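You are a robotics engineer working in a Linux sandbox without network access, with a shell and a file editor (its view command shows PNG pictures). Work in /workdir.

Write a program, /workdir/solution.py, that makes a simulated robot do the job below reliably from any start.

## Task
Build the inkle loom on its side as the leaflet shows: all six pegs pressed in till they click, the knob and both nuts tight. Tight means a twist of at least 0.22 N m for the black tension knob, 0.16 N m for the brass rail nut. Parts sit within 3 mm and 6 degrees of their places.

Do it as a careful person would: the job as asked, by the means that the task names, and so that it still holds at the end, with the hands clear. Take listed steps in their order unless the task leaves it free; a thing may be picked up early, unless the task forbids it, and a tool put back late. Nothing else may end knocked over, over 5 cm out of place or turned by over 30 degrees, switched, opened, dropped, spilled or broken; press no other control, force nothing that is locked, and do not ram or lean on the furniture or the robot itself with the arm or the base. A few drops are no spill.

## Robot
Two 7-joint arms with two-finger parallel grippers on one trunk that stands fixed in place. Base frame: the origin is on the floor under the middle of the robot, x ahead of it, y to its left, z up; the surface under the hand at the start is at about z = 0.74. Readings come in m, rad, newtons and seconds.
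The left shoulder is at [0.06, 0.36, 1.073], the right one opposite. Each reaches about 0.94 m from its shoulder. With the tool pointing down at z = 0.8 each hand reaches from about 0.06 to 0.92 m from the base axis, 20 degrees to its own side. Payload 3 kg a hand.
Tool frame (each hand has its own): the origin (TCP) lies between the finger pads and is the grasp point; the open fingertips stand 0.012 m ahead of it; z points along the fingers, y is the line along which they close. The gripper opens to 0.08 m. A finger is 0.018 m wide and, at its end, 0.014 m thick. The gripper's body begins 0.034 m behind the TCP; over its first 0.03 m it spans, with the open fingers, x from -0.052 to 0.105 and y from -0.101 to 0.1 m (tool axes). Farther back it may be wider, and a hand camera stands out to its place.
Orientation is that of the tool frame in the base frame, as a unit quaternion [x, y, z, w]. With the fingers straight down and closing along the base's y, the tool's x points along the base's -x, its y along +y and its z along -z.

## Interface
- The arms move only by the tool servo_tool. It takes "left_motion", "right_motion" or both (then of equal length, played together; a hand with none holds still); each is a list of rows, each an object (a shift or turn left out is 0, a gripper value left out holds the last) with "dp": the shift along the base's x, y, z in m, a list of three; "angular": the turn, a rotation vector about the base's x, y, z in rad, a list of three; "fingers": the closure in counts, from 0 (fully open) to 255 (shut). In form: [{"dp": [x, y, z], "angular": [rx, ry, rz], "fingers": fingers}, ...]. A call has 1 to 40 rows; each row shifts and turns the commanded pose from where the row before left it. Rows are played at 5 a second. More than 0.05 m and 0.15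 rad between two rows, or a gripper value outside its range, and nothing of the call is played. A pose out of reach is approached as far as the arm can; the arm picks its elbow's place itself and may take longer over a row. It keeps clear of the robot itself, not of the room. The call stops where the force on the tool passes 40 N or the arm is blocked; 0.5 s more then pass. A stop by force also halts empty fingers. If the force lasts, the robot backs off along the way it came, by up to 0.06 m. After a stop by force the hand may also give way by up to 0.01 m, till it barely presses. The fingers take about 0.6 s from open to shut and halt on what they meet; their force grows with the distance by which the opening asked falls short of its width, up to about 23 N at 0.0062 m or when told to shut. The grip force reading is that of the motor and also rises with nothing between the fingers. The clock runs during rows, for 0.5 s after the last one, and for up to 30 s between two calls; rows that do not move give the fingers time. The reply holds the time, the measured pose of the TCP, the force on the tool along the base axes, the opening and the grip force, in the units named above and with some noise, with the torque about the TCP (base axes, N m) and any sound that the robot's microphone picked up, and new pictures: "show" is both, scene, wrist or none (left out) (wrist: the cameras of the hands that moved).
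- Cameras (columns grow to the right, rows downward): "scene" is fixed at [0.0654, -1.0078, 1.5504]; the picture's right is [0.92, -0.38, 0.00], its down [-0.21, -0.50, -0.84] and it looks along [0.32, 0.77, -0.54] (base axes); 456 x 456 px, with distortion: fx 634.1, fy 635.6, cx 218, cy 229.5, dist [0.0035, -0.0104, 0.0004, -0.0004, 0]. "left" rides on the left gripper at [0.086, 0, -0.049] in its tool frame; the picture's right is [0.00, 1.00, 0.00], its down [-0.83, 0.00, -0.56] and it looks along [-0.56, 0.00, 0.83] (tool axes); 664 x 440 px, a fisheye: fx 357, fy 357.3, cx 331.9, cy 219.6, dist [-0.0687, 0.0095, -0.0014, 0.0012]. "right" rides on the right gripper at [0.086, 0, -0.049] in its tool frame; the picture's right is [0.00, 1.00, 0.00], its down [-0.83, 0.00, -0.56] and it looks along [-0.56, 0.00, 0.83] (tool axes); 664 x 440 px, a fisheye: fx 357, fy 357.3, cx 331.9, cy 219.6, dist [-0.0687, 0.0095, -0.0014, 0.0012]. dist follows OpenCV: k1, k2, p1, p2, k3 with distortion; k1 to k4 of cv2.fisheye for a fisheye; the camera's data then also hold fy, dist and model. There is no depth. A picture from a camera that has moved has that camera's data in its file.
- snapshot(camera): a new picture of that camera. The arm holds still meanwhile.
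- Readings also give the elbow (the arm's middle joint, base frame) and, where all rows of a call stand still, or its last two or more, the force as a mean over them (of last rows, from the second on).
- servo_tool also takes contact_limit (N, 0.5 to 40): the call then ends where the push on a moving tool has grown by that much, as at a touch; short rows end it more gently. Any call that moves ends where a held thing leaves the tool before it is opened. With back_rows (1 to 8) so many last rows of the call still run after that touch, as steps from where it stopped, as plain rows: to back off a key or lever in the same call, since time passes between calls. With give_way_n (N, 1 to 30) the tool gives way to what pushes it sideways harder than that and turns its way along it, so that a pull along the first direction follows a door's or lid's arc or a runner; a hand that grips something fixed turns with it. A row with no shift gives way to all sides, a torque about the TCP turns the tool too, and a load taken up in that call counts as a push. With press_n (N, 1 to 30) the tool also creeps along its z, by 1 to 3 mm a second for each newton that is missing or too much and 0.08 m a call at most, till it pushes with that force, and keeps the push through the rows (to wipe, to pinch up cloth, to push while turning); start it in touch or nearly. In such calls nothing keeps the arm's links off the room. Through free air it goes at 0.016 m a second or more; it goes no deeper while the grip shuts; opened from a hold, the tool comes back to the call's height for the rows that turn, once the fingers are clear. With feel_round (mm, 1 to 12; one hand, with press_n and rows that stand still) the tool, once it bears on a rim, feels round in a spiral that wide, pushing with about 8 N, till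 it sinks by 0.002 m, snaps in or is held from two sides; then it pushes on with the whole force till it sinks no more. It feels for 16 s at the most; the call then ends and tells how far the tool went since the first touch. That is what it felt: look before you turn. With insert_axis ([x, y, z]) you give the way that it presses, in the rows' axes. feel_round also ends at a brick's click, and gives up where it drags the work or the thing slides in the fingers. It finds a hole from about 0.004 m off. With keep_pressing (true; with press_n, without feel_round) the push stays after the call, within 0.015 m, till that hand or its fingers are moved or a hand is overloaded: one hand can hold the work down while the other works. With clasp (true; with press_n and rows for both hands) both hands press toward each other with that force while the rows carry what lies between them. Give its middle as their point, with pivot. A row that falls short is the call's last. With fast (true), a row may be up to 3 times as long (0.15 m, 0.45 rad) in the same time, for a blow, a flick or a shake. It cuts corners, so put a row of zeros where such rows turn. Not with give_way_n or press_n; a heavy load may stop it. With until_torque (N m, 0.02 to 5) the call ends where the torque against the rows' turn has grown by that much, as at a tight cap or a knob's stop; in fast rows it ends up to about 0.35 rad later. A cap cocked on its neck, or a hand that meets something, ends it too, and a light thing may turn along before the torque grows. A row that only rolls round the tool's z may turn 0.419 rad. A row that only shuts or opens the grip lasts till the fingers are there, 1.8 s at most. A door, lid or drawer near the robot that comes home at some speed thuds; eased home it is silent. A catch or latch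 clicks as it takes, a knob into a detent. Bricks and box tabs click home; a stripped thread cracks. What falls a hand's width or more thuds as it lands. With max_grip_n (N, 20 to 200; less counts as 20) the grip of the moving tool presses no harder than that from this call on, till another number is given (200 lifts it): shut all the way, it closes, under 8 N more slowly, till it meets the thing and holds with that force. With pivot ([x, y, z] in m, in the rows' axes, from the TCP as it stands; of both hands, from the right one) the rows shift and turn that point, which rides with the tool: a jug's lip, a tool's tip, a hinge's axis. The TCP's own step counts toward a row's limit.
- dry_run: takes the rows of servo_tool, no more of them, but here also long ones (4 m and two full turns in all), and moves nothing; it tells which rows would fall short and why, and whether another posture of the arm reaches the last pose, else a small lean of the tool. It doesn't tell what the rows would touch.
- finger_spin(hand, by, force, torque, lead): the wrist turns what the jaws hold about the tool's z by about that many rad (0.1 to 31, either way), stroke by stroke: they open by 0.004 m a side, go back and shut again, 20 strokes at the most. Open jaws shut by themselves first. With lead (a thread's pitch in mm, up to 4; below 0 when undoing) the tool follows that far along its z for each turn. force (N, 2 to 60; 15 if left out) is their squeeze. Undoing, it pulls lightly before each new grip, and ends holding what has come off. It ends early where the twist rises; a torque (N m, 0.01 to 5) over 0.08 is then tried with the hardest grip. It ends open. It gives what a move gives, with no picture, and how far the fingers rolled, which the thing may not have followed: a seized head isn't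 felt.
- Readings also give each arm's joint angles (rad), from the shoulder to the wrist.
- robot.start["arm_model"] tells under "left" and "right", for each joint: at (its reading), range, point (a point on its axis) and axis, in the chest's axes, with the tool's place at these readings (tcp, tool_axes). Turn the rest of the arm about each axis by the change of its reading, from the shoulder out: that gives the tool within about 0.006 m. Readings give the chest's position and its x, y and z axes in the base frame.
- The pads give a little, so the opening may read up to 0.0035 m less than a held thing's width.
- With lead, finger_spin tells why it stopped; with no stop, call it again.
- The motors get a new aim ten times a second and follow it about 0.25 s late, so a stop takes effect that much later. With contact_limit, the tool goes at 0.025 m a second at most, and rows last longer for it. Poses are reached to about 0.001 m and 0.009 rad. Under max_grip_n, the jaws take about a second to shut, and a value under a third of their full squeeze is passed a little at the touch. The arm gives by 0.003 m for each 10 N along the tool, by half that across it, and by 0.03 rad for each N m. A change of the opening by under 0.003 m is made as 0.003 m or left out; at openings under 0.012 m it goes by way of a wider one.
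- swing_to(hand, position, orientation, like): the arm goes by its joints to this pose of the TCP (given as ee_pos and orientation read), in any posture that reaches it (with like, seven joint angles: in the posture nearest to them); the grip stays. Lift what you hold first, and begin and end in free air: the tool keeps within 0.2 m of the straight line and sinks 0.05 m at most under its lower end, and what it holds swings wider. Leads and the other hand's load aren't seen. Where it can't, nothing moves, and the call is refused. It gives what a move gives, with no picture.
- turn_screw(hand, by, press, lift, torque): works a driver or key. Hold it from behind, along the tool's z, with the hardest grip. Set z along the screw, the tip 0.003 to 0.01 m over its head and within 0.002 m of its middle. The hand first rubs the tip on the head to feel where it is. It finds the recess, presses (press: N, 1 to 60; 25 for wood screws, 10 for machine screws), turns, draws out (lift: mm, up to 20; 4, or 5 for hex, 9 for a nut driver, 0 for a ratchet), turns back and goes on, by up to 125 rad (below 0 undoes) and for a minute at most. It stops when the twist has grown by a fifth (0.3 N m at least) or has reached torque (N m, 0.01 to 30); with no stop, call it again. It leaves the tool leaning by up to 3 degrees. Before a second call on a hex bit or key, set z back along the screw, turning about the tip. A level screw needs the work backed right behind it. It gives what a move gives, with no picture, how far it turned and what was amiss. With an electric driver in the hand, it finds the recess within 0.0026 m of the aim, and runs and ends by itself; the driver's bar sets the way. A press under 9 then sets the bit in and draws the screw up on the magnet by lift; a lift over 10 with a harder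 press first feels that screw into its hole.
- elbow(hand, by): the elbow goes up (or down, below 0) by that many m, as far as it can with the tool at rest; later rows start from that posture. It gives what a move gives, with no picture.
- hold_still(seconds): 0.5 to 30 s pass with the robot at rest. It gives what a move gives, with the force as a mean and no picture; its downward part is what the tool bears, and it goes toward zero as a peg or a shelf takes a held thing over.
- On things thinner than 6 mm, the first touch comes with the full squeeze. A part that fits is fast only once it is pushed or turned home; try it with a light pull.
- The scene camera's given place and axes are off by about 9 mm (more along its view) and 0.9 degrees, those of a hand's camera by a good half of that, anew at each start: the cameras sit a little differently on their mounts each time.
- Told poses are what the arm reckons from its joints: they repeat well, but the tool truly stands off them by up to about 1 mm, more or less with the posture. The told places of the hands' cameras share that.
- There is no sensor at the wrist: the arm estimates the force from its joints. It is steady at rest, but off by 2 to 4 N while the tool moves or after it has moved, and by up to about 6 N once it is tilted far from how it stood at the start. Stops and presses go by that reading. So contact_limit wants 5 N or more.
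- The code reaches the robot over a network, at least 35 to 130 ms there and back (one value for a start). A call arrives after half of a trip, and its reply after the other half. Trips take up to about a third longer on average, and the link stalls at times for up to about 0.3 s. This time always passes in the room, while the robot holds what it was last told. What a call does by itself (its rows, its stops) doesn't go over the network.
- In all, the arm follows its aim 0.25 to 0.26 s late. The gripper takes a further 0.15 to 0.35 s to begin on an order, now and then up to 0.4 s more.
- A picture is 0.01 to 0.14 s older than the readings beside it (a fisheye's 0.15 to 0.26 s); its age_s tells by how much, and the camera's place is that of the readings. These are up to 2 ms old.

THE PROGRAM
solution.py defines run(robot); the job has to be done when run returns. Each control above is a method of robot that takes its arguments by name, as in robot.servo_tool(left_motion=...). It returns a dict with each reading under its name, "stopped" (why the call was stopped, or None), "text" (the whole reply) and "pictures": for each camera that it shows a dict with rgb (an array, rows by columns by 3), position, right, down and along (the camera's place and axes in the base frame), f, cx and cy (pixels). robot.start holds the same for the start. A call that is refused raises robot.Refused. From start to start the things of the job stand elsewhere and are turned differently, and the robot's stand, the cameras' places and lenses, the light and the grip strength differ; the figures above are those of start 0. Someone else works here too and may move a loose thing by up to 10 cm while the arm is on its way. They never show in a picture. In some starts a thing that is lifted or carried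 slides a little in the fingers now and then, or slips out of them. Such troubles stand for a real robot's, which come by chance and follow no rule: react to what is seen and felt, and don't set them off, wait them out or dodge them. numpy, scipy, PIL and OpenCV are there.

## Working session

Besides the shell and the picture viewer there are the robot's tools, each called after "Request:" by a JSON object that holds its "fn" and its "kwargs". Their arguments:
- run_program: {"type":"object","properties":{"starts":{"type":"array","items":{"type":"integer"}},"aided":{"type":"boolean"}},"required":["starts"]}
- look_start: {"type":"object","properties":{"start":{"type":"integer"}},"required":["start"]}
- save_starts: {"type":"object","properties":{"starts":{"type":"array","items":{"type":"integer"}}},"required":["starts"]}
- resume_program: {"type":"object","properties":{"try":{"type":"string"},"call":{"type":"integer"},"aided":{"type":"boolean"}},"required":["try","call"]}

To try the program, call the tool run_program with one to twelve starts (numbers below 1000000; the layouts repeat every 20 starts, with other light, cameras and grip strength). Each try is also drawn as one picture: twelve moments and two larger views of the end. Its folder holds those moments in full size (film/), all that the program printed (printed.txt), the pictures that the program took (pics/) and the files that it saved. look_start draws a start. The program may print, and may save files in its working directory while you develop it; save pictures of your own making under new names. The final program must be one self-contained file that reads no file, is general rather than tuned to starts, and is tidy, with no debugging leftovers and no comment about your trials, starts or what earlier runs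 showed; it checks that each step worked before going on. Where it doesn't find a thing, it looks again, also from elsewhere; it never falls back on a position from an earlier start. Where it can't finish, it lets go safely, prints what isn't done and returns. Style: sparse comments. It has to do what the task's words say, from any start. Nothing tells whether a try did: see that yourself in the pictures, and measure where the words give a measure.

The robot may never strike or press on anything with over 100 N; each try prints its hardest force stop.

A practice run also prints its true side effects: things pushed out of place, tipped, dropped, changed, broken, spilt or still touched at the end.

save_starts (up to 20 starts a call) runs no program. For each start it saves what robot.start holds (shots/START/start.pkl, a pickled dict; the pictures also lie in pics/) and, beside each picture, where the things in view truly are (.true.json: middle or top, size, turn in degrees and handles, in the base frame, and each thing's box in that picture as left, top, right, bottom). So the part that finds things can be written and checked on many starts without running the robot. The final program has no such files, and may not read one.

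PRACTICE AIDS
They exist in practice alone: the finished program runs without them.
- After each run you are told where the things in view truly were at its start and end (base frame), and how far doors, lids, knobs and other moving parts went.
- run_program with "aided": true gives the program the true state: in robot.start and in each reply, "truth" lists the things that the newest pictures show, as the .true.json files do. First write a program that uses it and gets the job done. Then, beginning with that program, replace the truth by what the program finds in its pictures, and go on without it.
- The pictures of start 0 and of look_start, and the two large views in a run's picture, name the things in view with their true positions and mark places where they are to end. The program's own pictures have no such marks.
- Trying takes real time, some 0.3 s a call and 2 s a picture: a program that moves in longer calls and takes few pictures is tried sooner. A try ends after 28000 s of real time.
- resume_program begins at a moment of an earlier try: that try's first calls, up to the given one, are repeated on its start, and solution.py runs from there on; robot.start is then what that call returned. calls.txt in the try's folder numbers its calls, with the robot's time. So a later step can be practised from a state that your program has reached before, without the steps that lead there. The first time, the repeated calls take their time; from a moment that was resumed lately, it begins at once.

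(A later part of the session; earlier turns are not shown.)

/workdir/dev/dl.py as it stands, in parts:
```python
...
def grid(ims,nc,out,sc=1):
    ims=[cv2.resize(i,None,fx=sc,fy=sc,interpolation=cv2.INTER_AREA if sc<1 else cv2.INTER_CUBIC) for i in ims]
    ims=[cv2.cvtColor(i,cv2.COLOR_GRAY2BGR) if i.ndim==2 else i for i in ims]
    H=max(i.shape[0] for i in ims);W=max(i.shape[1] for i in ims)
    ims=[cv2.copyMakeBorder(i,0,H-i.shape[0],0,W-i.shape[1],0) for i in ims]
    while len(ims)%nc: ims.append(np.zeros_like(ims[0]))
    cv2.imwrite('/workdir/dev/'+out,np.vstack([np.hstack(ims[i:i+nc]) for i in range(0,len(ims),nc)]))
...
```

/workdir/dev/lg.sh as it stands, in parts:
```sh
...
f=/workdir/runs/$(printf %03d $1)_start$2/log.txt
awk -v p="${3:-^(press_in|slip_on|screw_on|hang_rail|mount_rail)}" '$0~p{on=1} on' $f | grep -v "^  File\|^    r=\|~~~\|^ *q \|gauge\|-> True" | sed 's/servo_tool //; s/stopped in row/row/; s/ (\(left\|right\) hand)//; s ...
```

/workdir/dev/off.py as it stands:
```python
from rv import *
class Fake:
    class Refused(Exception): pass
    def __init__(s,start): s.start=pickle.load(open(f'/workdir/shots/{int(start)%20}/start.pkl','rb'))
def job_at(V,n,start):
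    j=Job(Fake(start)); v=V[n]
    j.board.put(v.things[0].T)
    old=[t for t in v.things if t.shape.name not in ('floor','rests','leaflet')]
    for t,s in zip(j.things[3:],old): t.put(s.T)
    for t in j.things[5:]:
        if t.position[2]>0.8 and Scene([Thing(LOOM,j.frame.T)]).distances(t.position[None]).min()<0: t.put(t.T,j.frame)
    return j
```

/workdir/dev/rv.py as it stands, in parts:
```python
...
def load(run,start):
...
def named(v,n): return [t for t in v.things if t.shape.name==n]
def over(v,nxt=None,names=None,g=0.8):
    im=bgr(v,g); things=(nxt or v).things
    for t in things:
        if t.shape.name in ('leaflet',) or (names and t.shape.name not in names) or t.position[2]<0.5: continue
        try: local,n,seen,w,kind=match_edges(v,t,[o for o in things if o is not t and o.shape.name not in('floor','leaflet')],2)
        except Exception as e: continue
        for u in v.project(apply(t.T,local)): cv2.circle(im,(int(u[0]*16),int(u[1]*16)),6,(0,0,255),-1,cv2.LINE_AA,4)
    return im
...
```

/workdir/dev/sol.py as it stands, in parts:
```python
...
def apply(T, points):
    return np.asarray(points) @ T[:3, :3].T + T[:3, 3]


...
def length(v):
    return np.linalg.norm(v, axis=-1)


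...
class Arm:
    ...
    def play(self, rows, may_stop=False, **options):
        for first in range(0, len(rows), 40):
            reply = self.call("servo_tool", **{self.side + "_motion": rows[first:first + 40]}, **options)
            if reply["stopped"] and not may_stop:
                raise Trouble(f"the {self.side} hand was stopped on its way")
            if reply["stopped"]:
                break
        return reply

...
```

Request:
{"fn": "run_program", "kwargs": {"starts": [1004,1008,1012,1013,1014,1015,1016,1017,1018,1019,100,101], "aided": true}}

```text
start 1004: the program ran to its end; ended at 1633 s after 956 calls; force stops 0; side effects: none; picture: runs/029_start1004/film.png
truly, at the start (base frame, m): loom frame middle [0.571, 0.127, 0.812], turned -90.0 degrees; steel loom washer middle [0.475, -0.123, 0.758], turned -90.0 degrees; dark tension sleeve middle [0.482, -0.287, 0.754], turned 179.0 degrees; dark side rail middle [0.385, -0.001, 0.762], turned 80.0 degrees; warp peg middle [0.485, 0.452, 0.801], turned -90.0 degrees; warp peg middle [0.485, 0.397, 0.801], turned -90.0 degrees; warp peg middle [0.545, 0.452, 0.801], turned -90.0 degrees; warp peg middle [0.545, 0.397, 0.801], turned -90.0 degrees; warp peg middle [0.605, 0.452, 0.801], turned -90.0 degrees; warp peg middle [0.605, 0.397, 0.801], turned -90.0 degrees; black tension knob middle [0.654, -0.212, 0.758], turned 119.0 degrees; brass rail nut middle [0.676, -0.147, 0.758], turned 100.0 degrees; brass rail nut middle [0.541, -0.157, 0.758], turned 88.0 degrees; warp peg holder middle [0.545, 0.424, 0.759], turned -90.0 degrees; green project board middle [0.535, 0.127, 0.748], turned -90.0 degrees
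truly, at the end (base frame, m): loom frame middle [0.554, 0.135, 0.812], turned -93.0 degrees; steel loom washer middle [0.602, 0.258, 0.77], turned -103.0 degrees; dark tension sleeve middle [0.602, 0.258, 0.807], turned 0.0 degrees; dark side rail middle [0.483, 0.138, 0.855], turned 87.0 degrees; warp peg middle [0.63, 0.166, 0.802], turned -93.0 degrees; warp peg middle [0.622, 0.001, 0.803], turned -93.0 degrees; warp peg middle [0.48, 0.073, 0.803], turned -92.0 degrees; warp peg middle [0.559, 0.004, 0.803], turned -93.0 degrees; warp peg middle [0.485, 0.173, 0.803], turned -92.0 degrees; warp peg middle [0.567, 0.169, 0.803], turned -92.0 degrees; black tension knob middle [0.602, 0.258, 0.85], turned 136.0 degrees; brass rail nut middle [0.476, -0.022, 0.869], turned 76.0 degrees; brass rail nut middle [0.491, 0.298, 0.869], turned 64.0 degrees; warp peg holder middle [0.545, 0.424, 0.759], turned -90.0 degrees; swift arm middle [0.63, 0.842, 0.748], turned -90.0 degrees
The loom is built.

start 1008: the program ran to its end; ended at 1756 s after 1015 calls; force stops 0; side effects: none; picture: runs/029_start1008/film.png
truly, at the start (base frame, m): loom frame middle [0.462, 0.024, 0.812], turned -91.0 degrees; steel loom washer middle [0.364, -0.225, 0.758], turned -91.0 degrees; dark tension sleeve middle [0.548, -0.272, 0.785], turned 143.0 degrees; dark side rail middle [0.296, 0.026, 0.763], turned -91.0 degrees; warp peg middle [0.379, 0.35, 0.801], turned -91.0 degrees; warp peg middle [0.379, 0.295, 0.801], turned -91.0 degrees; warp peg middle [0.439, 0.35, 0.801], turned -91.0 degrees; warp peg middle [0.439, 0.295, 0.801], turned -91.0 degrees; warp peg middle [0.499, 0.349, 0.801], turned -91.0 degrees; warp peg middle [0.499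, 0.294, 0.801], turned -91.0 degrees; black tension knob middle [0.403, -0.285, 0.758], turned 97.0 degrees; brass rail nut middle [0.563, -0.207, 0.758], turned -72.0 degrees; brass rail nut middle [0.517, -0.322, 0.758], turned -142.0 degrees; warp peg holder middle [0.439, 0.322, 0.759], turned -91.0 degrees; green project board middle [0.426, 0.025, 0.748], turned -91.0 degrees; loom leaflet middle [0.745, 0.13, 0.873], turned -89.0 degrees
truly, at the end (base frame, m): loom frame middle [0.447, 0.034, 0.812], turned -95.0 degrees; dark tension sleeve middle [0.498, 0.155, 0.807], turned 176.0 degrees; dark side rail middle [0.375, 0.04, 0.855], turned -95.0 degrees; warp peg middle [0.523, 0.063, 0.803], turned -109.0 degrees; warp peg middle [0.51, -0.101, 0.803], turned -94.0 degrees; warp peg middle [0.461, 0.068, 0.803], turned -94.0 degrees; warp peg middle [0.447, -0.096, 0.803], turned -79.0 degrees; warp peg middle [0.379, 0.075, 0.803], turned -95.0 degrees; warp peg middle [0.37, -0.025, 0.803], turned -93.0 degrees; black tension knob middle [0.499, 0.155, 0.85], turned 62.0 degrees; brass rail nut middle [0.363, -0.119, 0.869], turned -91.0 degrees; brass rail nut middle [0.389, 0.2, 0.869], turned -110.0 degrees; swift arm middle [0.53, 0.742, 0.748], turned -90.0 degrees; swift knob middle [0.64, 0.667, 0.757], turned -90.0 degrees; brass collar middle [0.64, 0.737, 0.746], turned -90.0 degrees; warp peg holder middle [0.439, 0.322, 0.759], turned -91.0 degrees
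Trying again, as the washer slipped out of the fingers.
Trying again, as the fingers can't get at the washer.
The loom is built.

start 1012: the program ran to its end; ended at 1547 s after 918 calls; force stops 0; side effects: none; picture: runs/029_start1012/film.png
truly, at the start (base frame, m): loom frame middle [0.555, -0.054, 0.812], turned 95.0 degrees; steel loom washer middle [0.425, -0.273, 0.758], turned -90.0 degrees; dark tension sleeve middle [0.63, -0.354, 0.785], turned -111.0 degrees; dark side rail middle [0.308, 0.172, 0.752], turned -89.0 degrees; warp peg middle [0.435, 0.302, 0.801], turned -90.0 degrees; warp peg middle [0.435, 0.247, 0.801], turned -90.0 degrees; warp peg middle [0.495, 0.302, 0.801], turned -90.0 degrees; warp peg middle [0.495, 0.247, 0.801], turned -90.0 degrees; warp peg middle [0.555, 0.302, 0.801], turned -90.0 degrees; warp peg middle [0.555, 0.247, 0.801], turned -90.0 degrees; black tension knob middle [0.495, -0.273, 0.758], turned -90.0 degrees; brass rail nut middle [0.567, -0.323, 0.758], turned 81.0 degrees; brass rail nut middle [0.42, -0.319, 0.758], turned -96.0 degrees; loom leaflet middle [0.837, -0.027, 0.873], turned -92.0 degrees; warp peg holder middle [0.495, 0.275, 0.759], turned -90.0 degrees; green project board middle [0.485, -0.023, 0.748], turned -90.0 degrees
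truly, at the end (base frame, m): loom frame middle [0.554, -0.059, 0.812], turned 91.0 degrees; dark side rail middle [0.625, -0.058, 0.855], turned -89.0 degrees; warp peg middle [0.625, 0.007, 0.803], turned -34.0 degrees; warp peg middle [0.625, -0.093, 0.803], turned -94.0 degrees; warp peg middle [0.542, 0.071, 0.803], turned -94.0 degrees; warp peg middle [0.544, -0.094, 0.803], turned -94.0 degrees; warp peg middle [0.479, 0.071, 0.803], turned -94.0 degrees; warp peg middle [0.481, -0.094, 0.802], turned -94.0 degrees; black tension knob middle [0.513, -0.184, 0.85], turned -117.0 degrees; brass rail nut middle [0.623, 0.102, 0.869], turned 56.0 degrees; brass rail nut middle [0.627, -0.218, 0.869], turned -122.0 degrees; swift arm middle [0.58, 0.692, 0.748], turned -90.0 degrees; swift knob middle [0.69, 0.617, 0.757], turned -90.0 degrees; brass collar middle [0.69, 0.687, 0.746], turned -90.0 degrees; white glide washer middle [0.69, 0.767, 0.755], turned -90.0 degrees
Trying again, as the knob slipped out of the fingers.
Trying again, as the rail is not home.
The loom is built.

start 1013: the program ran to its end; ended at 1667 s after 991 calls; force stops 0; side effects: none; picture: runs/029_start1013/film.png
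truly, at the start (base frame, m): loom frame middle [0.571, -0.023, 0.812], turned -90.0 degrees; steel loom washer middle [0.475, -0.273, 0.758], turned -90.0 degrees; dark tension sleeve middle [0.661, -0.294, 0.785], turned 80.0 degrees; dark side rail middle [0.405, -0.023, 0.763], turned -90.0 degrees; warp peg middle [0.485, 0.302, 0.801], turned -90.0 degrees; warp peg middle [0.485, 0.247, 0.801], turned -90.0 degrees; warp peg middle [0.545, 0.302, 0.801], turned -90.0 degrees; warp peg middle [0.545, 0.247, 0.801], turned -90.0 degrees; warp peg middle [0.605, 0.302, 0.801], turned -90.0 degrees; warp peg middle [0.605, 0.247, 0.801], turned -90.0 degrees; black tension knob middle [0.519, -0.406, 0.753], turned 28.0 degrees; brass rail nut middle [0.643, -0.417, 0.752], turned -174.0 degrees; brass rail nut middle [0.531, -0.345, 0.758], turned -132.0 degrees; warp peg holder middle [0.545, 0.275, 0.759], turned -90.0 degrees; green project board middle [0.535, -0.023, 0.748], turned -90.0 degrees; loom leaflet middle [0.873, 0.058, 0.873], turned -85.0 degrees
truly, at the end (base frame, m): loom frame middle [0.568, -0.027, 0.812], turned -93.0 degrees; steel loom washer middle [0.615, 0.095, 0.77], turned -92.0 degrees; dark tension sleeve middle [0.615, 0.096, 0.807], turned 77.0 degrees; dark side rail middle [0.497, -0.024, 0.855], turned -93.0 degrees; warp peg middle [0.643, 0.005, 0.803], turned -92.0 degrees; warp peg middle [0.636, -0.16, 0.802], turned -93.0 degrees; warp peg middle [0.58, 0.007, 0.803], turned -110.0 degrees; warp peg middle [0.573, -0.157, 0.803], turned -93.0 degrees; warp peg middle [0.498, 0.011, 0.803], turned -92.0 degrees; warp peg middle [0.494, -0.089, 0.803], turned -108.0 degrees; black tension knob middle [0.615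, 0.096, 0.85], turned 127.0 degrees; brass rail nut middle [0.49, -0.184, 0.869], turned 41.0 degrees; brass rail nut middle [0.504, 0.136, 0.869], turned -147.0 degrees; swift arm middle [0.63, 0.692, 0.748], turned -90.0 degrees
Trying again, as the nut is not where it was.
The loom is built.

start 1014: the program ran to its end; ended at 2682 s after 2003 calls; force stops 0; side effects: none; picture: runs/029_start1014/film.png
truly, at the start (base frame, m): loom frame middle [0.623, -0.024, 0.812], turned -89.0 degrees; steel loom washer middle [0.533, -0.276, 0.758], turned -89.0 degrees; dark tension sleeve middle [0.718, -0.315, 0.785], turned 39.0 degrees; dark side rail middle [0.419, -0.264, 0.752], turned -89.0 degrees; warp peg middle [0.53, 0.299, 0.801], turned -89.0 degrees; warp peg middle [0.531, 0.244, 0.801], turned -89.0 degrees; warp peg middle [0.59, 0.3, 0.801], turned -89.0 degrees; warp peg middle [0.591, 0.245, 0.801], turned -89.0 degrees; warp peg middle [0.65, 0.301, 0.801], turned -89.0 degrees; warp peg middle [0.651, 0.246, 0.801], turned -89.0 degrees; black tension knob middle [0.649, -0.294, 0.758], turned 103.0 degrees; brass rail nut middle [0.578, -0.37, 0.758], turned -145.0 degrees; brass rail nut middle [0.695, -0.417, 0.752], turned -175.0 degrees; warp peg holder middle [0.591, 0.273, 0.759], turned -89.0 degrees; green project board middle [0.587, -0.025, 0.748], turned -89.0 degrees; loom leaflet middle [0.933, 0.002, 0.873], turned -102.0 degrees
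truly, at the end (base frame, m): loom frame middle [0.623, -0.025, 0.812], turned -89.0 degrees; steel loom washer middle [0.533, -0.276, 0.758], turned -89.0 degrees; dark tension sleeve middle [0.718, -0.315, 0.785], turned 39.0 degrees; dark side rail middle [0.418, -0.264, 0.752], turned -89.0 degrees; warp peg middle [0.696, 0.012, 0.803], turned -88.0 degrees; warp peg middle [0.7, -0.153, 0.803], turned -89.0 degrees; warp peg middle [0.617, 0.3, 0.799], turned -80.0 degrees; warp peg middle [0.637, -0.154, 0.803], turned -89.0 degrees; warp peg middle [0.659, 0.302, 0.803], turned -89.0 degrees; warp peg middle [0.651, 0.246, 0.801], turned -89.0 degrees; black tension knob middle [0.649, -0.294, 0.758], turned 103.0 degrees; brass rail nut middle [0.578, -0.37, 0.758], turned -145.0 degrees; brass rail nut middle [0.695, -0.417, 0.752], turned -175.0 degrees; swift arm middle [0.68, 0.692, 0.748], turned -90.0 degrees
Trying again, as the peg does not find its seat.
Trying again, as the peg is not in sight.
Trying again, as the peg is not in sight.
Trying again, as the peg is not in sight.
Trying again, as the peg is not in sight.
Trying again, as the peg is not in sight.
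Trying again, as the peg is not in sight.
Trying again, as the peg is not in sight.
Trying again, as the peg is not in sight.
Giving up, as the peg is not in sight. Not done: peg, peg, peg, washer, sleeve, knob, rail, nut, nut.

start 1015: the program ran to its end; ended at 1519 s after 923 calls; force stops 0; side effects: none; picture: runs/029_start1015/film.png
truly, at the start (base frame, m): loom frame middle [0.475, 0.066, 0.812], turned -89.0 degrees; steel loom washer middle [0.385, -0.186, 0.758], turned -89.0 degrees; dark tension sleeve middle [0.352, 0.055, 0.785], turned 93.0 degrees; dark side rail middle [0.288, 0.103, 0.763], turned -92.0 degrees; warp peg middle [0.381, 0.389, 0.801], turned -89.0 degrees; warp peg middle [0.383, 0.334, 0.801], turned -89.0 degrees; warp peg middle [0.441, 0.39, 0.801], turned -89.0 degrees; warp peg middle [0.443, 0.335, 0.801], turned -89.0 degrees; warp peg middle [0.501, 0.392, 0.801], turned -89.0 degrees; warp peg middle [0.503, 0.337, 0.801], turned -89.0 degrees; black tension knob middle [0.483, -0.244, 0.758], turned 156.0 degrees; brass rail nut middle [0.48, -0.298, 0.758], turned -76.0 degrees; brass rail nut middle [0.54, -0.285, 0.758], turned 102.0 degrees; warp peg holder middle [0.442, 0.363, 0.759], turned -89.0 degrees; green project board middle [0.439, 0.065, 0.748], turned -89.0 degrees; loom leaflet middle [0.741, -0.029, 0.873], turned -92.0 degrees
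truly, at the end (base frame, m): loom frame middle [0.461, 0.067, 0.812], turned -94.0 degrees; dark tension sleeve middle [0.511, 0.188, 0.807], turned 88.0 degrees; dark side rail middle [0.39, 0.073, 0.855], turned -94.0 degrees; warp peg middle [0.537, 0.097, 0.803], turned -93.0 degrees; warp peg middle [0.474, 0.101, 0.803], turned -94.0 degrees; warp peg middle [0.463, -0.063, 0.803], turned -94.0 degrees; brass rail nut middle [0.379, -0.088, 0.869], turned -104.0 degrees; brass rail nut middle [0.401, 0.232, 0.869], turned 78.0 degrees; swift arm middle [0.53, 0.792, 0.748], turned -90.0 degrees; swift knob middle [0.64, 0.717, 0.757], turned -90.0 degrees; warp peg holder middle [0.442, 0.363, 0.759], turned -89.0 degrees; brass collar middle [0.64, 0.787, 0.746], turned -90.0 degrees
Trying again, as the fingers missed the nut.
The loom is built.

start 1016: the program ran to its end; ended at 1827 s after 1019 calls; force stops 0; side effects: none; picture: runs/029_start1016/film.png
truly, at the start (base frame, m): loom frame middle [0.656, -0.002, 0.812], turned 81.0 degrees; steel loom washer middle [0.525, -0.273, 0.758], turned -90.0 degrees; dark tension sleeve middle [0.585, -0.338, 0.785], turned 107.0 degrees; dark side rail middle [0.468, 0.26, 0.758], turned 94.0 degrees; warp peg middle [0.535, 0.302, 0.801], turned -90.0 degrees; warp peg middle [0.535, 0.247, 0.801], turned -90.0 degrees; warp peg middle [0.595, 0.302, 0.801], turned -90.0 degrees; warp peg middle [0.595, 0.247, 0.801], turned -90.0 degrees; warp peg middle [0.655, 0.302, 0.801], turned -90.0 degrees; warp peg middle [0.655, 0.247, 0.801], turned -90.0 degrees; black tension knob middle [0.516, -0.372, 0.758], turned -70.0 degrees; brass rail nut middle [0.638, -0.365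, 0.758], turned -56.0 degrees; brass rail nut middle [0.663, -0.416, 0.748], turned -116.0 degrees; warp peg holder middle [0.595, 0.275, 0.759], turned -90.0 degrees; green project board middle [0.585, -0.023, 0.748], turned -90.0 degrees
truly, at the end (base frame, m): loom frame middle [0.646, -0.005, 0.812], turned 77.0 degrees; steel loom washer middle [0.578, -0.118, 0.77], turned -94.0 degrees; dark tension sleeve middle [0.578, -0.119, 0.807], turned 104.0 degrees; dark side rail middle [0.716, -0.021, 0.855], turned 77.0 degrees; warp peg middle [0.628, -0.037, 0.803], turned -94.0 degrees; warp peg middle [0.708, -0.055, 0.803], turned -79.0 degrees; warp peg middle [0.566, -0.023, 0.803], turned -93.0 degrees; warp peg middle [0.73, 0.042, 0.803], turned -94.0 degrees; warp peg middle [0.603, 0.138, 0.803], turned -94.0 degrees; warp peg middle [0.665, 0.124, 0.803], turned -94.0 degrees; black tension knob middle [0.577, -0.118, 0.85], turned -66.0 degrees; brass rail nut middle [0.68, -0.177, 0.869], turned -82.0 degrees; brass rail nut middle [0.751, 0.135, 0.869], turned -165.0 degrees; swift arm middle [0.68, 0.692, 0.748], turned -90.0 degrees
Trying again, as the peg is not where it was.
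Trying again, as the peg is not where it was.
The loom is built.

start 1017: the program ran to its end; ended at 2074 s after 1002 calls; force stops 0; side effects: none; picture: runs/029_start1017/film.png
truly, at the start (base frame, m): loom frame middle [0.517, -0.041, 0.812], turned -92.0 degrees; steel loom washer middle [0.412, -0.287, 0.758], turned -92.0 degrees; dark tension sleeve middle [0.498, -0.254, 0.785], turned 103.0 degrees; dark side rail middle [0.351, -0.035, 0.763], turned -92.0 degrees; warp peg middle [0.441, 0.287, 0.801], turned -92.0 degrees; warp peg middle [0.44, 0.232, 0.801], turned -92.0 degrees; warp peg middle [0.501, 0.285, 0.801], turned -92.0 degrees; warp peg middle [0.5, 0.23, 0.801], turned -92.0 degrees; warp peg middle [0.561, 0.283, 0.801], turned -92.0 degrees; warp peg middle [0.56, 0.228, 0.801], turned -92.0 degrees; black tension knob middle [0.42, -0.374, 0.758], turned -180.0 degrees; brass rail nut middle [0.606, -0.264, 0.758], turned 146.0 degrees; brass rail nut middle [0.572, -0.386, 0.758], turned 148.0 degrees; warp peg holder middle [0.501, 0.258, 0.759], turned -92.0 degrees; loom leaflet middle [0.827, 0.058, 0.873], turned -99.0 degrees; green project board middle [0.481, -0.039, 0.748], turned -92.0 degrees
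truly, at the end (base frame, m): loom frame middle [0.562, -0.006, 0.812], turned -96.0 degrees; steel loom washer middle [0.618, 0.114, 0.77], turned -96.0 degrees; dark tension sleeve middle [0.618, 0.113, 0.807], turned 98.0 degrees; dark side rail middle [0.491, 0.002, 0.855], turned -97.0 degrees; warp peg middle [0.64, 0.02, 0.803], turned -96.0 degrees; warp peg middle [0.621, -0.144, 0.802], turned -81.0 degrees; warp peg middle [0.577, 0.027, 0.804], turned -112.0 degrees; warp peg middle [0.559, -0.137, 0.804], turned -96.0 degrees; warp peg middle [0.496, 0.037, 0.803], turned -96.0 degrees; warp peg middle [0.485, -0.063, 0.803], turned -96.0 degrees; black tension knob middle [0.618, 0.113, 0.85], turned -162.0 degrees; brass rail nut middle [0.474, -0.157, 0.869], turned 119.0 degrees; brass rail nut middle [0.51, 0.161, 0.869], turned 121.0 degrees
Trying again, as the rail slipped out of the fingers.
Trying again, as the fingers can't get at the rail.
The loom is built.

start 1018: the program ran to its end; ended at 1491 s after 926 calls; force stops 0; side effects: none; picture: runs/029_start1018/film.png
truly, at the start (base frame, m): loom frame middle [0.518, -0.08, 0.812], turned -92.0 degrees; steel loom washer middle [0.412, -0.326, 0.758], turned -92.0 degrees; dark tension sleeve middle [0.59, -0.312, 0.785], turned -54.0 degrees; dark side rail middle [0.352, -0.073, 0.763], turned -92.0 degrees; warp peg middle [0.444, 0.248, 0.801], turned -92.0 degrees; warp peg middle [0.442, 0.193, 0.801], turned -92.0 degrees; warp peg middle [0.504, 0.246, 0.801], turned -92.0 degrees; warp peg middle [0.502, 0.191, 0.801], turned -92.0 degrees; warp peg middle [0.564, 0.244, 0.801], turned -92.0 degrees; warp peg middle [0.562, 0.189, 0.801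], turned -92.0 degrees; black tension knob middle [0.567, -0.464, 0.753], turned -77.0 degrees; brass rail nut middle [0.5, -0.335, 0.758], turned -16.0 degrees; brass rail nut middle [0.479, -0.426, 0.758], turned -163.0 degrees; warp peg holder middle [0.503, 0.219, 0.759], turned -92.0 degrees; green project board middle [0.482, -0.078, 0.748], turned -92.0 degrees; loom leaflet middle [0.786, 0.019, 0.873], turned -91.0 degrees
truly, at the end (base frame, m): loom frame middle [0.51, -0.082, 0.812], turned -95.0 degrees; steel loom washer middle [0.562, 0.039, 0.77], turned -96.0 degrees; dark tension sleeve middle [0.562, 0.039, 0.807], turned -57.0 degrees; dark side rail middle [0.44, -0.075, 0.855], turned -95.0 degrees; warp peg middle [0.587, -0.054, 0.803], turned -95.0 degrees; warp peg middle [0.573, -0.218, 0.803], turned -80.0 degrees; warp peg middle [0.524, -0.048, 0.803], turned -95.0 degrees; warp peg middle [0.51, -0.213, 0.803], turned -94.0 degrees; black tension knob middle [0.563, 0.039, 0.85], turned -15.0 degrees; brass rail nut middle [0.426, -0.235, 0.869], turned -36.0 degrees; brass rail nut middle [0.453, 0.083, 0.869], turned 177.0 degrees; swift arm middle [0.58, 0.642, 0.748], turned -90.0 degrees; swift knob middle [0.69, 0.567, 0.757], turned -90.0 degrees; brass collar middle [0.69, 0.637, 0.746], turned -90.0 degrees; white glide washer middle [0.69, 0.717, 0.755], turned -90.0 degrees; washer rest middle [0.69, 0.717, 0.746], turned -90.0 degrees
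The loom is built.

start 1019: the program ran to its end; ended at 1749 s after 992 calls; force stops 0; side effects: none; picture: runs/029_start1019/film.png
truly, at the start (base frame, m): loom frame middle [0.521, -0.023, 0.812], turned -90.0 degrees; steel loom washer middle [0.425, -0.273, 0.758], turned -90.0 degrees; dark tension sleeve middle [0.487, -0.285, 0.785], turned -76.0 degrees; dark side rail middle [0.361, -0.047, 0.763], turned 81.0 degrees; warp peg middle [0.435, 0.302, 0.801], turned -90.0 degrees; warp peg middle [0.435, 0.247, 0.801], turned -90.0 degrees; warp peg middle [0.495, 0.302, 0.801], turned -90.0 degrees; warp peg middle [0.495, 0.247, 0.801], turned -90.0 degrees; warp peg middle [0.555, 0.302, 0.801], turned -90.0 degrees; warp peg middle [0.555, 0.247, 0.801], turned -90.0 degrees; black tension knob middle [0.596, -0.417, 0.748], turned -179.0 degrees; brass rail nut middle [0.416, -0.426, 0.748], turned -146.0 degrees; brass rail nut middle [0.576, -0.356, 0.758], turned -154.0 degrees; warp peg holder middle [0.495, 0.274, 0.759], turned -90.0 degrees; green project board middle [0.485, -0.023, 0.748], turned -90.0 degrees; loom leaflet middle [0.806, -0.146, 0.873], turned -82.0 degrees
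truly, at the end (base frame, m): loom frame middle [0.508, -0.028, 0.812], turned -95.0 degrees; steel loom washer middle [0.562, 0.093, 0.77], turned -97.0 degrees; dark tension sleeve middle [0.561, 0.092, 0.807], turned -82.0 degrees; dark side rail middle [0.437, -0.022, 0.855], turned 85.0 degrees; warp peg middle [0.585, 0.0, 0.803], turned -95.0 degrees; warp peg middle [0.57, -0.164, 0.803], turned -95.0 degrees; warp peg middle [0.522, 0.006, 0.803], turned -95.0 degrees; warp peg middle [0.508, -0.159, 0.802], turned -96.0 degrees; warp peg middle [0.44, 0.013, 0.803], turned -110.0 degrees; warp peg middle [0.432, -0.087, 0.803], turned -95.0 degrees; black tension knob middle [0.561, 0.093, 0.85], turned 152.0 degrees; brass rail nut middle [0.423, -0.181, 0.869], turned -26.0 degrees
Trying again, as the knob is not where it was.
The loom is built.

start 100: the program ran to its end; ended at 1408 s after 841 calls; force stops 0; side effects: none; picture: runs/029_start100/film.png
truly, at the start (base frame, m): loom frame middle [0.542, 0.0, 0.812], turned 90.0 degrees; steel loom washer middle [0.472, -0.294, 0.758], turned -90.0 degrees; dark tension sleeve middle [0.618, -0.257, 0.785], turned 100.0 degrees; dark side rail middle [0.403, -0.043, 0.763], turned -90.0 degrees; warp peg middle [0.483, 0.281, 0.801], turned -90.0 degrees; warp peg middle [0.483, 0.226, 0.801], turned -90.0 degrees; warp peg middle [0.543, 0.281, 0.801], turned -90.0 degrees; warp peg middle [0.543, 0.226, 0.801], turned -90.0 degrees; warp peg middle [0.603, 0.281, 0.801], turned -90.0 degrees; warp peg middle [0.603, 0.226, 0.801], turned -90.0 degrees; black tension knob middle [0.479, -0.379, 0.758], turned -90.0 degrees; brass rail nut middle [0.548, -0.396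, 0.758], turned -108.0 degrees; brass rail nut middle [0.656, -0.329, 0.758], turned -97.0 degrees; green project board middle [0.533, -0.044, 0.748], turned -90.0 degrees; warp peg holder middle [0.543, 0.254, 0.759], turned -90.0 degrees; loom leaflet middle [0.863, 0.048, 0.873], turned -86.0 degrees
truly, at the end (base frame, m): loom frame middle [0.534, -0.007, 0.812], turned 83.0 degrees; dark side rail middle [0.604, -0.016, 0.855], turned -97.0 degrees; warp peg middle [0.519, -0.04, 0.803], turned -98.0 degrees; warp peg middle [0.6, -0.051, 0.803], turned -97.0 degrees; warp peg middle [0.54, 0.123, 0.803], turned -113.0 degrees; warp peg middle [0.613, 0.049, 0.803], turned -98.0 degrees; warp peg middle [0.477, 0.131, 0.803], turned -97.0 degrees; warp peg middle [0.457, -0.032, 0.803], turned -127.0 degrees; black tension knob middle [0.477, -0.126, 0.85], turned -123.0 degrees; swift arm middle [0.63, 0.692, 0.748], turned -90.0 degrees
The loom is built.

start 101: the program ran to its end; ended at 1491 s after 912 calls; force stops 0; side effects: none; picture: runs/029_start101/film.png
truly, at the start (base frame, m): loom frame middle [0.595, 0.075, 0.812], turned -90.0 degrees; steel loom washer middle [0.5, -0.175, 0.758], turned -90.0 degrees; dark tension sleeve middle [0.479, -0.279, 0.785], turned -62.0 degrees; dark side rail middle [0.429, 0.075, 0.763], turned -90.0 degrees; warp peg middle [0.509, 0.4, 0.801], turned -90.0 degrees; warp peg middle [0.509, 0.345, 0.801], turned -90.0 degrees; warp peg middle [0.569, 0.4, 0.801], turned -90.0 degrees; warp peg middle [0.569, 0.345, 0.801], turned -90.0 degrees; warp peg middle [0.629, 0.4, 0.801], turned -90.0 degrees; warp peg middle [0.629, 0.345, 0.801], turned -90.0 degrees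; black tension knob middle [0.638, -0.161, 0.758], turned 97.0 degrees; brass rail nut middle [0.662, -0.227, 0.758], turned 104.0 degrees; brass rail nut middle [0.627, -0.294, 0.758], turned -167.0 degrees; warp peg holder middle [0.569, 0.372, 0.759], turned -90.0 degrees; green project board middle [0.559, 0.075, 0.748], turned -90.0 degrees
truly, at the end (base frame, m): loom frame middle [0.578, 0.083, 0.812], turned -93.0 degrees; steel loom washer middle [0.625, 0.206, 0.77], turned -94.0 degrees; dark tension sleeve middle [0.627, 0.206, 0.807], turned -66.0 degrees; dark side rail middle [0.508, 0.087, 0.855], turned -93.0 degrees; warp peg middle [0.654, 0.114, 0.803], turned -93.0 degrees; warp peg middle [0.646, -0.05, 0.803], turned -93.0 degrees; warp peg middle [0.504, 0.022, 0.803], turned -77.0 degrees; warp peg middle [0.583, -0.047, 0.803], turned -93.0 degrees; warp peg middle [0.509, 0.121, 0.803], turned -92.0 degrees; warp peg middle [0.591, 0.118, 0.803], turned -93.0 degrees; black tension knob middle [0.626, 0.206, 0.85], turned 69.0 degrees; brass rail nut middle [0.515, 0.246, 0.869], turned 77.0 degrees; brass rail nut middle [0.5, -0.073, 0.869], turned 166.0 degrees; swift arm middle [0.63, 0.792, 0.748], turned -90.0 degrees; warp peg holder middle [0.569, 0.372, 0.759], turned -90.0 degrees
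The loom is built.
```

```bash
cd /workdir; grep -n "^press_in\|^recover" runs/029_start1014/log.txt | head -12; awk '/^press_in/{n++} n>=4' runs/029_start1014/log.txt | grep -v "^ *q \|-> True" | sed 's/servo_tool //; s/stopped in row/row/; s/ (\(left\|right\) hand)//; s/  */ /2g' | cut -c1-150 | awk 'NR<45'
```

```text
43:press_in peg (130, 145) [#90 p16 t98]
63:press_in peg (130, 82) [#132 p19 t151]
93:press_in peg (-35, 145) [#194 p22 t221]
115:press_in peg (-35, 82) [#234 p25 t269]
259:recover peg (-35, 82) [#437 p39 t462]
351:recover peg (-35, 82) [#628 p67 t709]
431:recover peg (-35, 82) [#804 p93 t943]
509:recover peg (-35, 82) [#974 p119 t1191]
588:recover peg (-35, 82) [#1144 p145 t1440]
670:recover peg (-35, 82) [#1314 p171 t1685]
753:recover peg (-35, 82) [#1484 p197 t1934]
835:recover peg (-35, 82) [#1660 p223 t2184]
press_in peg (-35, 82) [#234 p25 t269]
 fetch peg (-35, 82) [#234 p25 t269]
  pick peg left yaw0.00 pitch0.00 lean0.00 local[ 0. 0. -6.] m0.10 [#234 p25 t269]
   fit holder q0.89 moved [-0.1 -0.1 0.1] turn [-0. 0. 0.] err[-1.2 -0.6 0. ] tilt 0.0/0 p26
   fit peg q0.54 moved [0. 0.2 0.5] turn [-0. 0. -0.] err[-0.8 -0. 0.8] tilt 0.2/0 p27
    #252 left [589.3 300.1 841.5] F [-1.0, -0.8, 0.3] Tz 0.05 w 0.0177 
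 engage left (-35, 82) [#253 p27 t292]
  fit_best peg q0.29 moved [ 0.2 -0.3 0.3] turn [-1. -0.9] err[-0.5 -0.5 0.7] tilt 1.4/0 p28
  fit frame q0.85 moved [ 0.4 -0.3 0. ] turn [-0. 0. 0.] err[-0.4 -1. -0.5] tilt 0.0/0 p28
   #266 left [631.7 10.5 854.5] F [-1.9, 0.2, 0.0] Tz -0.04 w 0.0177 row 7: touch
   #267 left [632. 10.5 854.4] F [-1.6, -0.4, 0.4] Tz 0.06 w 0.0177 row 3: touch
  press 14 [#267 p28 t310]
    #268 left [632.1 10.4 854.4] F [-2.3, 0.2, 4.4] Tz 0.07 w 0.0177 
    #269 left [632.5 10.6 854.4] F [-1.3, 0.4, 6.9] Tz 0.03 w 0.0177 
    #270 left [632.6 10.6 854.4] F [-1.7, 0.3, 10.0] Tz 0.04 w 0.0177 
    #271 left [633.2 10.3 854. ] F [-1.5, 0.5, 13.4] Tz 0.0 w 0.0177 
    #272 left [633.3 10.2 853.9] F [-1.1, 0.2, 15.6] Tz 0.12 w 0.018 
    #273 left [631.3 10.3 854.3] F [-0.2, -0.5, 2.0] Tz 0.09 w 0.018 
   -> 0.000
  fit_best peg q0.16 moved [0.2 0.2 0. ] turn [-0.1 -0.5] err[0.4 0.5 0.4] tilt 0.5/2 p29
  fit frame q0.84 moved [-0.2 0.3 0.3] turn [-0. 0. 0.] err[-0.6 -0.7 -0.2] tilt 0.0/0 p29
   #281 left [632.8 11.3 854.2] F [-1.8, 0.2, -0.5] Tz 0.1 w 0.018 row 8: touch
   #282 left [632.6 11.1 854.1] F [-1.4, 0.9, -1.7] Tz 0.04 w 0.018 row 3: touch
  press 14 [#282 p29 t323]
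    #283 left [632.6 11.1 854.1] F [-2.5, 1.5, 1.6] Tz 0.04 w 0.018 
    #284 left [633.5 10.9 854. ] F [-3.1, 1.2, 5.2] Tz 0.04 w 0.018 
    #285 left [633.6 10.9 854. ] F [-1.7, 0.2, 9.0] Tz 0.08 w 0.018 
    #286 left [633.4 10.8 854. ] F [-1.6, 1.1, 11.6] Tz 0.09 w 0.018 
    #287 left [633.8 10.6 853.9] F [-1.7, 1.0, 15.1] Tz 0.09 w 0.018 
    #288 left [632.4 10.8 854.1] F [-0.9, -0.3, 1.9] Tz -0.02 w 0.018 
   -> -0.000
  fit frame q0.85 moved [ 0.3 -0.1 -0.3] turn [-0. 0. -0.] err[-0.3 -0.8 -0.5] tilt 0.0/0 p30
   #293 left [634.8 11. 853.8] F [-1.8, 0.8, -1.3] Tz 0.02 w 0.018 row 8: touch
   #294 left [634.2 10.8 853.7] F [-1.9, -0.8, -1.4] Tz 0.0 w 0.018 row 3: touch
  press 14 [#294 p30 t334]
    #295 left [634.4 10.7 853.7] F [-2.9, -0.2, 2.7] Tz 0.0 w 0.018 
    #296 left [635.3 10.4 853.7] F [-2.7, 0.7, 6.3] Tz -0.01 w 0.018 
    #297 left [635.3 10.5 853.7] F [-2.1, 0.7, 8.9] Tz -0.01 w 0.018 
    #298 left [635.1 10.3 853.7] F [-1.3, 1.3, 12.3] Tz -0.04 w 0.018 
    #299 left [635.2 10.5 853.7] F [-0.6, 0.9, 14.9] Tz -0.05 w 0.018 
    #300 left [633.2 11.4 853.7] F [0.1, -0.7, 2.4] Tz -0.02 w 0.018 
   -> 0.000
  fit frame q0.84 moved [-0. -0.1 0.2] turn [-0. 0. 0.] err[-0.3 -0.9 -0.3] tilt 0.0/0 p31
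   #311 left [631.3 10. 854. ] F [-0.7, 0.8, -0.1] Tz 0.17 w 0.018 row 8: touch
```

```bash
cd /workdir; sed -n 160,290p runs/029_start1014/log.txt | grep -v "^ *q \|-> True\|row 3\|fit frame" | awk '/^    #/{c++; if(c%6!=5) next} /press 14/{c=0;next} {print}' | sed 's/servo_tool //; s/stopped in row/row/; s/ (\(left\|right\) hand)//; s/  */ /2g' | cut -c1-150; cd dev; python3 rv.py next 29:1014:28,29,30,38
```

```text
   #311 left [631.3 10. 854. ] F [-0.7, 0.8, -0.1] Tz 0.17 w 0.018 row 8: touch
    #317 left [633.6 9.6 853.5] F [-1.0, 3.5, 15.9] Tz 0.07 w 0.018 
   -> -0.000
   #324 left [632.3 11.2 853.7] F [-0.3, 0.6, 0.2] Tz 0.01 w 0.018 row 7: touch
    #330 left [634. 11. 853.4] F [0.8, 1.7, 15.2] Tz 0.06 w 0.018 
   -> -0.000
   #342 left [632.3 9.1 853.5] F [-2.4, -0.2, 0.0] Tz -0.07 w 0.0177 row 8: touch
    #348 left [633.5 8.8 853.3] F [-2.1, 2.3, 16.7] Tz 0.02 w 0.0177 
   -> 0.000
   #357 left [635. 10. 853.1] F [-1.7, 0.3, 0.4] Tz 0.12 w 0.0177 row 7: touch
    #363 left [636.3 10. 852.8] F [-0.4, 0.6, 15.9] Tz 0.01 w 0.0177 
   -> -0.000
   #375 left [630.5 10. 853.5] F [-0.9, 1.0, -1.3] Tz 0.14 w 0.0177 row 8: touch
    #381 left [631.5 9.7 853.3] F [-0.5, 1.2, 16.1] Tz 0.16 w 0.0177 
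   -> 0.000
   #388 left [634. 12.3 852.9] F [-1.5, 0.3, 0.2] Tz -0.2 w 0.0177 row 7: touch
    #394 left [635.9 11.7 852.8] F [-0.7, 1.8, 16.9] Tz -0.15 w 0.0177 
   -> -0.000
   #402 left [631.2 9.1 853.1] F [-1.1, -1.1, 0.2] Tz 0.16 w 0.0177 row 8: touch
    #408 left [632.5 8.7 853. ] F [-0.8, 1.1, 16.5] Tz -0.03 w 0.0177 
   -> -0.000
   #414 left [634.1 9.2 853.1] F [-1.5, -0.5, 1.5] Tz -0.04 w 0.0177 row 7: touch
    #420 left [635.5 9. 852.8] F [-1.9, 1.3, 16.7] Tz -0.17 w 0.0177 
   -> 0.000
   #429 left [631.6 12.1 853.1] F [-0.7, 0.9, -0.7] Tz 0.11 w 0.0177 row 8: touch
    #435 left [633.2 11.9 852.8] F [-1.2, 1.5, 14.8] Tz -0.1 w 0.0177 
   -> 0.000
  TROUBLE the peg does not find its seat [#437 p39]
recover peg (-35, 82) [#437 p39 t462]
 find_plate frame [#437 p39 t462]
  match frame [#446 p40 t476]
 set_down left holder [#446 p40 t476]
   #455 left [589.3 299.8 851.9] F [-0.8, -0.7, -0.4] Tz 0.11 w 0.0177 row 4: touch
   #456 left [589.4 299.7 851.9] F [-1.1, 0.4, -0.9] Tz -0.04 w 0.0177 row 2: touch
 count_pegs [#459 p40 t499]
  find_plate holder [#459 p40 t499]
   match holder [#465 p41 t504]
    fit holder q0.88 moved [-0.3 1.8 0.1] turn [-0. -0. 1.3] err[-1.3 -1.2 0.1] tilt 0.0/0 p41
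  fit holder q0.65 moved [0.3 0.4 0. ] turn [-0. -0. 0.1] err[-1.1 -0.9 0.1] tilt 0.0/0 p43
  fit peg q0.01 moved [ 0.3 -0.1 -0.2] turn [-0.1 -0.1 0. ] err[-86. -56.9 2.4] tilt 0.1/43 p43
  fit peg q0.02 moved [ 0.2 -0.2 -0. ] turn [-0. -0.1 0. ] err[-60.2 -1.6 0.5] tilt 0.1/0 p43
  fit peg q0.01 moved [-0.2 -0.1 0.1] turn [ 0.1 0. -0. ] err[-87.9 -1.9 2.6] tilt 0.1/43 p43
  fit peg q0.09 moved [1.1 0.4 0.5] turn [ 0.3 -0.8 0. ] err[-26. 0.3 3.1] tilt 0.8/43 p43
  fit peg q0.61 moved [-0. -0. -0.3] turn [-0.1 -0.1 0. ] err[-0.4 -0. 0.3] tilt 0.1/0 p43
  fit peg q0.06 moved [0.5 0.5 0.3] turn [ 0.6 0.1 -0. ] err[-9.4 -0. -1.1] tilt 0.6/13 p43
  find peg [#475 p43 t515]
   examine peg [#475 p43 t515]
    recognise peg q0.17 [579. 278.7 797.4] err[ 1.7 1. -1.6] tilt 90.0/43
    recognise peg q0.17 [579. 278.7 797.3] err[ 1.7 1.1 -1.7] tilt 90.0/43
    recognise peg q0.17 [584.3 299.7 766.5] err[ 7.3 -22. -32.5] tilt 90.0/43
    recognise sleeve q0.19 [701.5 269.1 774.5] err[-16.5 584.1 -10.5] tilt 8.3/0
    recognise knob q0.01 [550.2 346.4 757.7] err[-98.9 643.4 -0.6] tilt 83.3/0
    -> False
   recognise peg q0.46 [569.5 299.6 776.7] err[-4.7 -0.9 -7. ] tilt 109.7/43
   recognise peg q0.14 [738.6 301.4 759.3] err[ 34.2 -0.7 -40.1] tilt 94.6/13
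   examine peg [#492 p46 t535]
    recognise peg q0.17 [649.9 316.7 790.5] err[-8.6 -1.8 -6. ] tilt 93.1/43
```

View /workdir/dev/a.png

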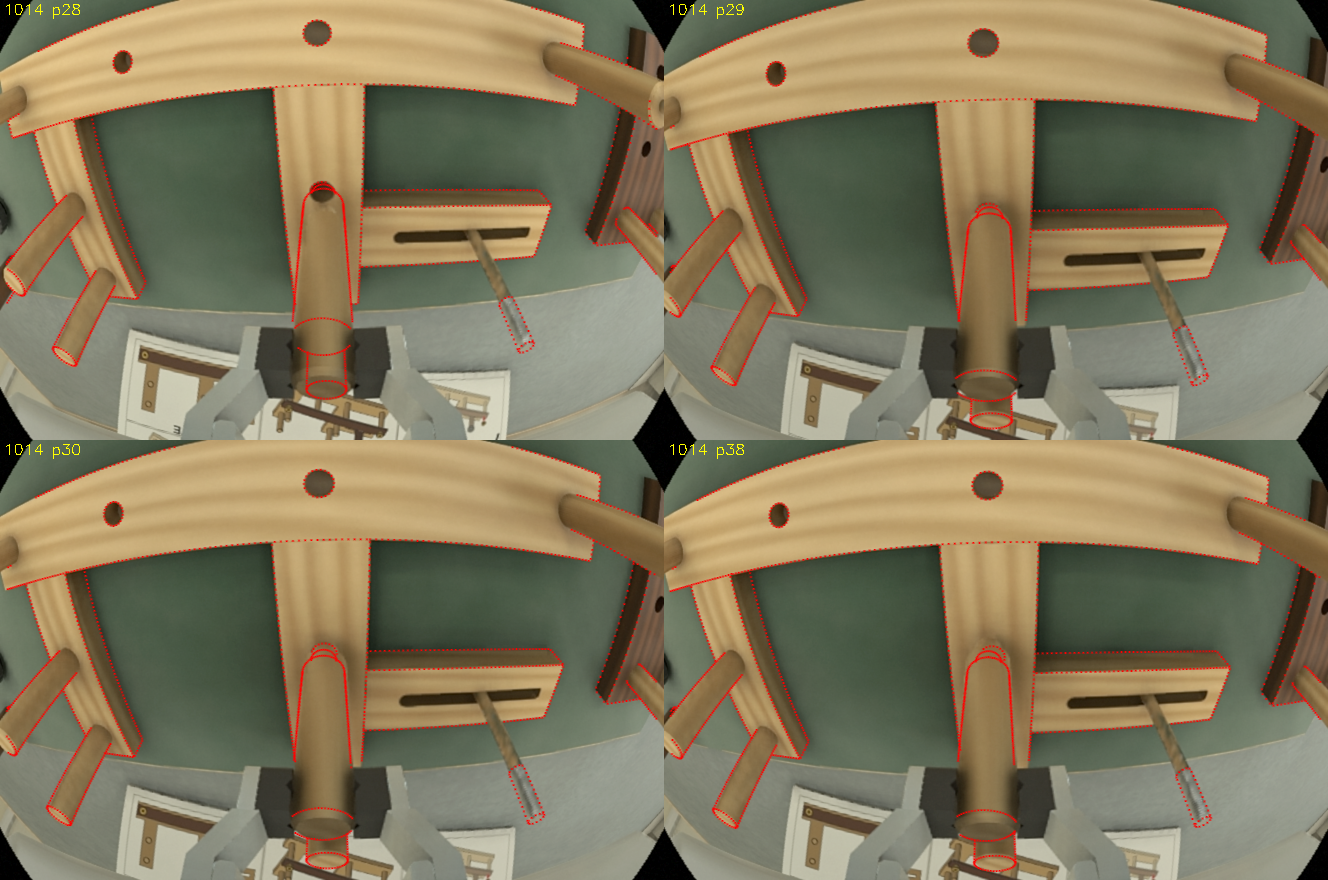

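```bash
cd /workdir/dev; cat > t19.py <<'E'
from off import *
V=load(29,1014)
for n in range(28,40):
    v=V[n]; p=v.held[0]; c=apply(p.T,[0,0,-0.0455])
    t=min([x for x in v.truth if x['name']=='warp peg'],key=lambda x:length(c-x['centre']))
    f=[x for x in v.truth if x['name']=='loom frame'][0]
    fr=named(v,'frame')[0]
    print(n,'tcp',(v.fingers.position*1000).round(1),'est c',(c*1000).round(1),'tip',(apply(p.T,[0,0,-0.091])*1000).round(1),'true',t['centre'],t['tilt'],t['yaw'],'hole',(apply(fr.T,[-0.035,0.082,0])*1000).round(1)[:2])
ims=[]
for n in (28,29,30,33,36,39):
    v=V[n]; im=bgr(v,0.8)[130:420,270:400]
    im2=over(v,names=['peg'])[130:420,270:400]; ims+=[im,im2]
grid(ims[:8],4,'a.png',2.3)
E
python3 t19.py; cat pegstat.py
```

```text
28 tcp [632.7  11.1 875.2] est c [632.2  11.3 835.4] tip [632.   11.6 789.9] true [0.634, 0.012, 0.835] 0 -89.0 hole [632.4  10.6]
29 tcp [630.1  11.1 859.9] est c [630.6  10.9 820.4] tip [630.9  11.  774.9] true [0.63, 0.011, 0.82] 2 -88.0 hole [632.8  10.3]
30 tcp [630.9  11.2 860.5] est c [630.9  11.1 821. ] tip [630.7  11.3 775.5] true [0.63, 0.011, 0.821] 3 -88.0 hole [632.6  10.6]
31 tcp [632.6  11.  859.9] est c [632.7  10.5 820.4] tip [632.7  10.2 774.9] true [0.631, 0.011, 0.82] 3 -87.0 hole [632.9  10.4]
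32 tcp [630.9  10.2 859.2] est c [631.   10.  819.7] tip [631.   10.1 774.2] true [0.63, 0.01, 0.82] 4 -87.0 hole [632.9  10.4]
33 tcp [631.5  11.5 859.4] est c [631.6  11.3 819.9] tip [631.6  11.4 774.4] true [0.63, 0.012, 0.82] 4 -86.0 hole [632.7  10.4]
34 tcp [631.3   8.9 859.4] est c [631.4   8.8 819.9] tip [631.4   9.  774.4] true [0.63, 0.009, 0.82] 4 -85.0 hole [632.6  10.1]
35 tcp [633.8  10.  858.6] est c [633.9   9.8 819.1] tip [633.9   9.7 773.6] true [0.632, 0.01, 0.82] 4 -84.0 hole [632.6  10.4]
36 tcp [629.3  10.4 859.3] est c [629.4  10.2 819.8] tip [629.4  10.1 774.3] true [0.627, 0.01, 0.821] 4 -83.0 hole [632.8  10.3]
37 tcp [632.9  12.3 859.1] est c [633.   12.1 819.6] tip [633.   12.  774.1] true [0.631, 0.012, 0.821] 5 -80.0 hole [632.7  10.3]
38 tcp [629.9   9.5 859.1] est c [630.    9.3 819.6] tip [630.    9.2 774.1] true [0.628, 0.009, 0.821] 5 -78.0 hole [632.6  10.2]
39 tcp [632.5   8.9 858.8] est c [632.6   8.7 819.3] tip [632.6   8.6 773.8] true [0.63, 0.009, 0.82] 6 -77.0 hole [632.7  10.3]
import re,sys,glob
for f in sorted(glob.glob('/workdir/runs/%03d_start*/log.txt'%int(sys.argv[1]))):
    L=open(f).read().split('\n'); out=None
    for l in L:
        if l.startswith(('slip_on','END','press_in','recover')) and out: print(out); out=None
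        if l.startswith('slip_on'): break
        m=re.match(r' engage \w+ (\(.*\))',l)
        if m: out=f.split('/')[-2][4:]+' '+m[1].replace(' ','')
        if out:
            m=re.search(r'#\d+ servo_tool \w+ \[ *(\S+) +(\S+) +(\S+) *\] F \[(\S+), (\S+), (\S+)\](.*)',l)
            if m: out+=' %.1f'%(float(m[3])-840)+('t' if 'touch' in m[7] else '/%.0f'%float(m[6]))+('*' if 'snap' in m[7] else '')
            if re.match(r' *press ',l): out+=' |'
            if 'TROUBLE' in l: out+=' TROUBLE'
print()
```

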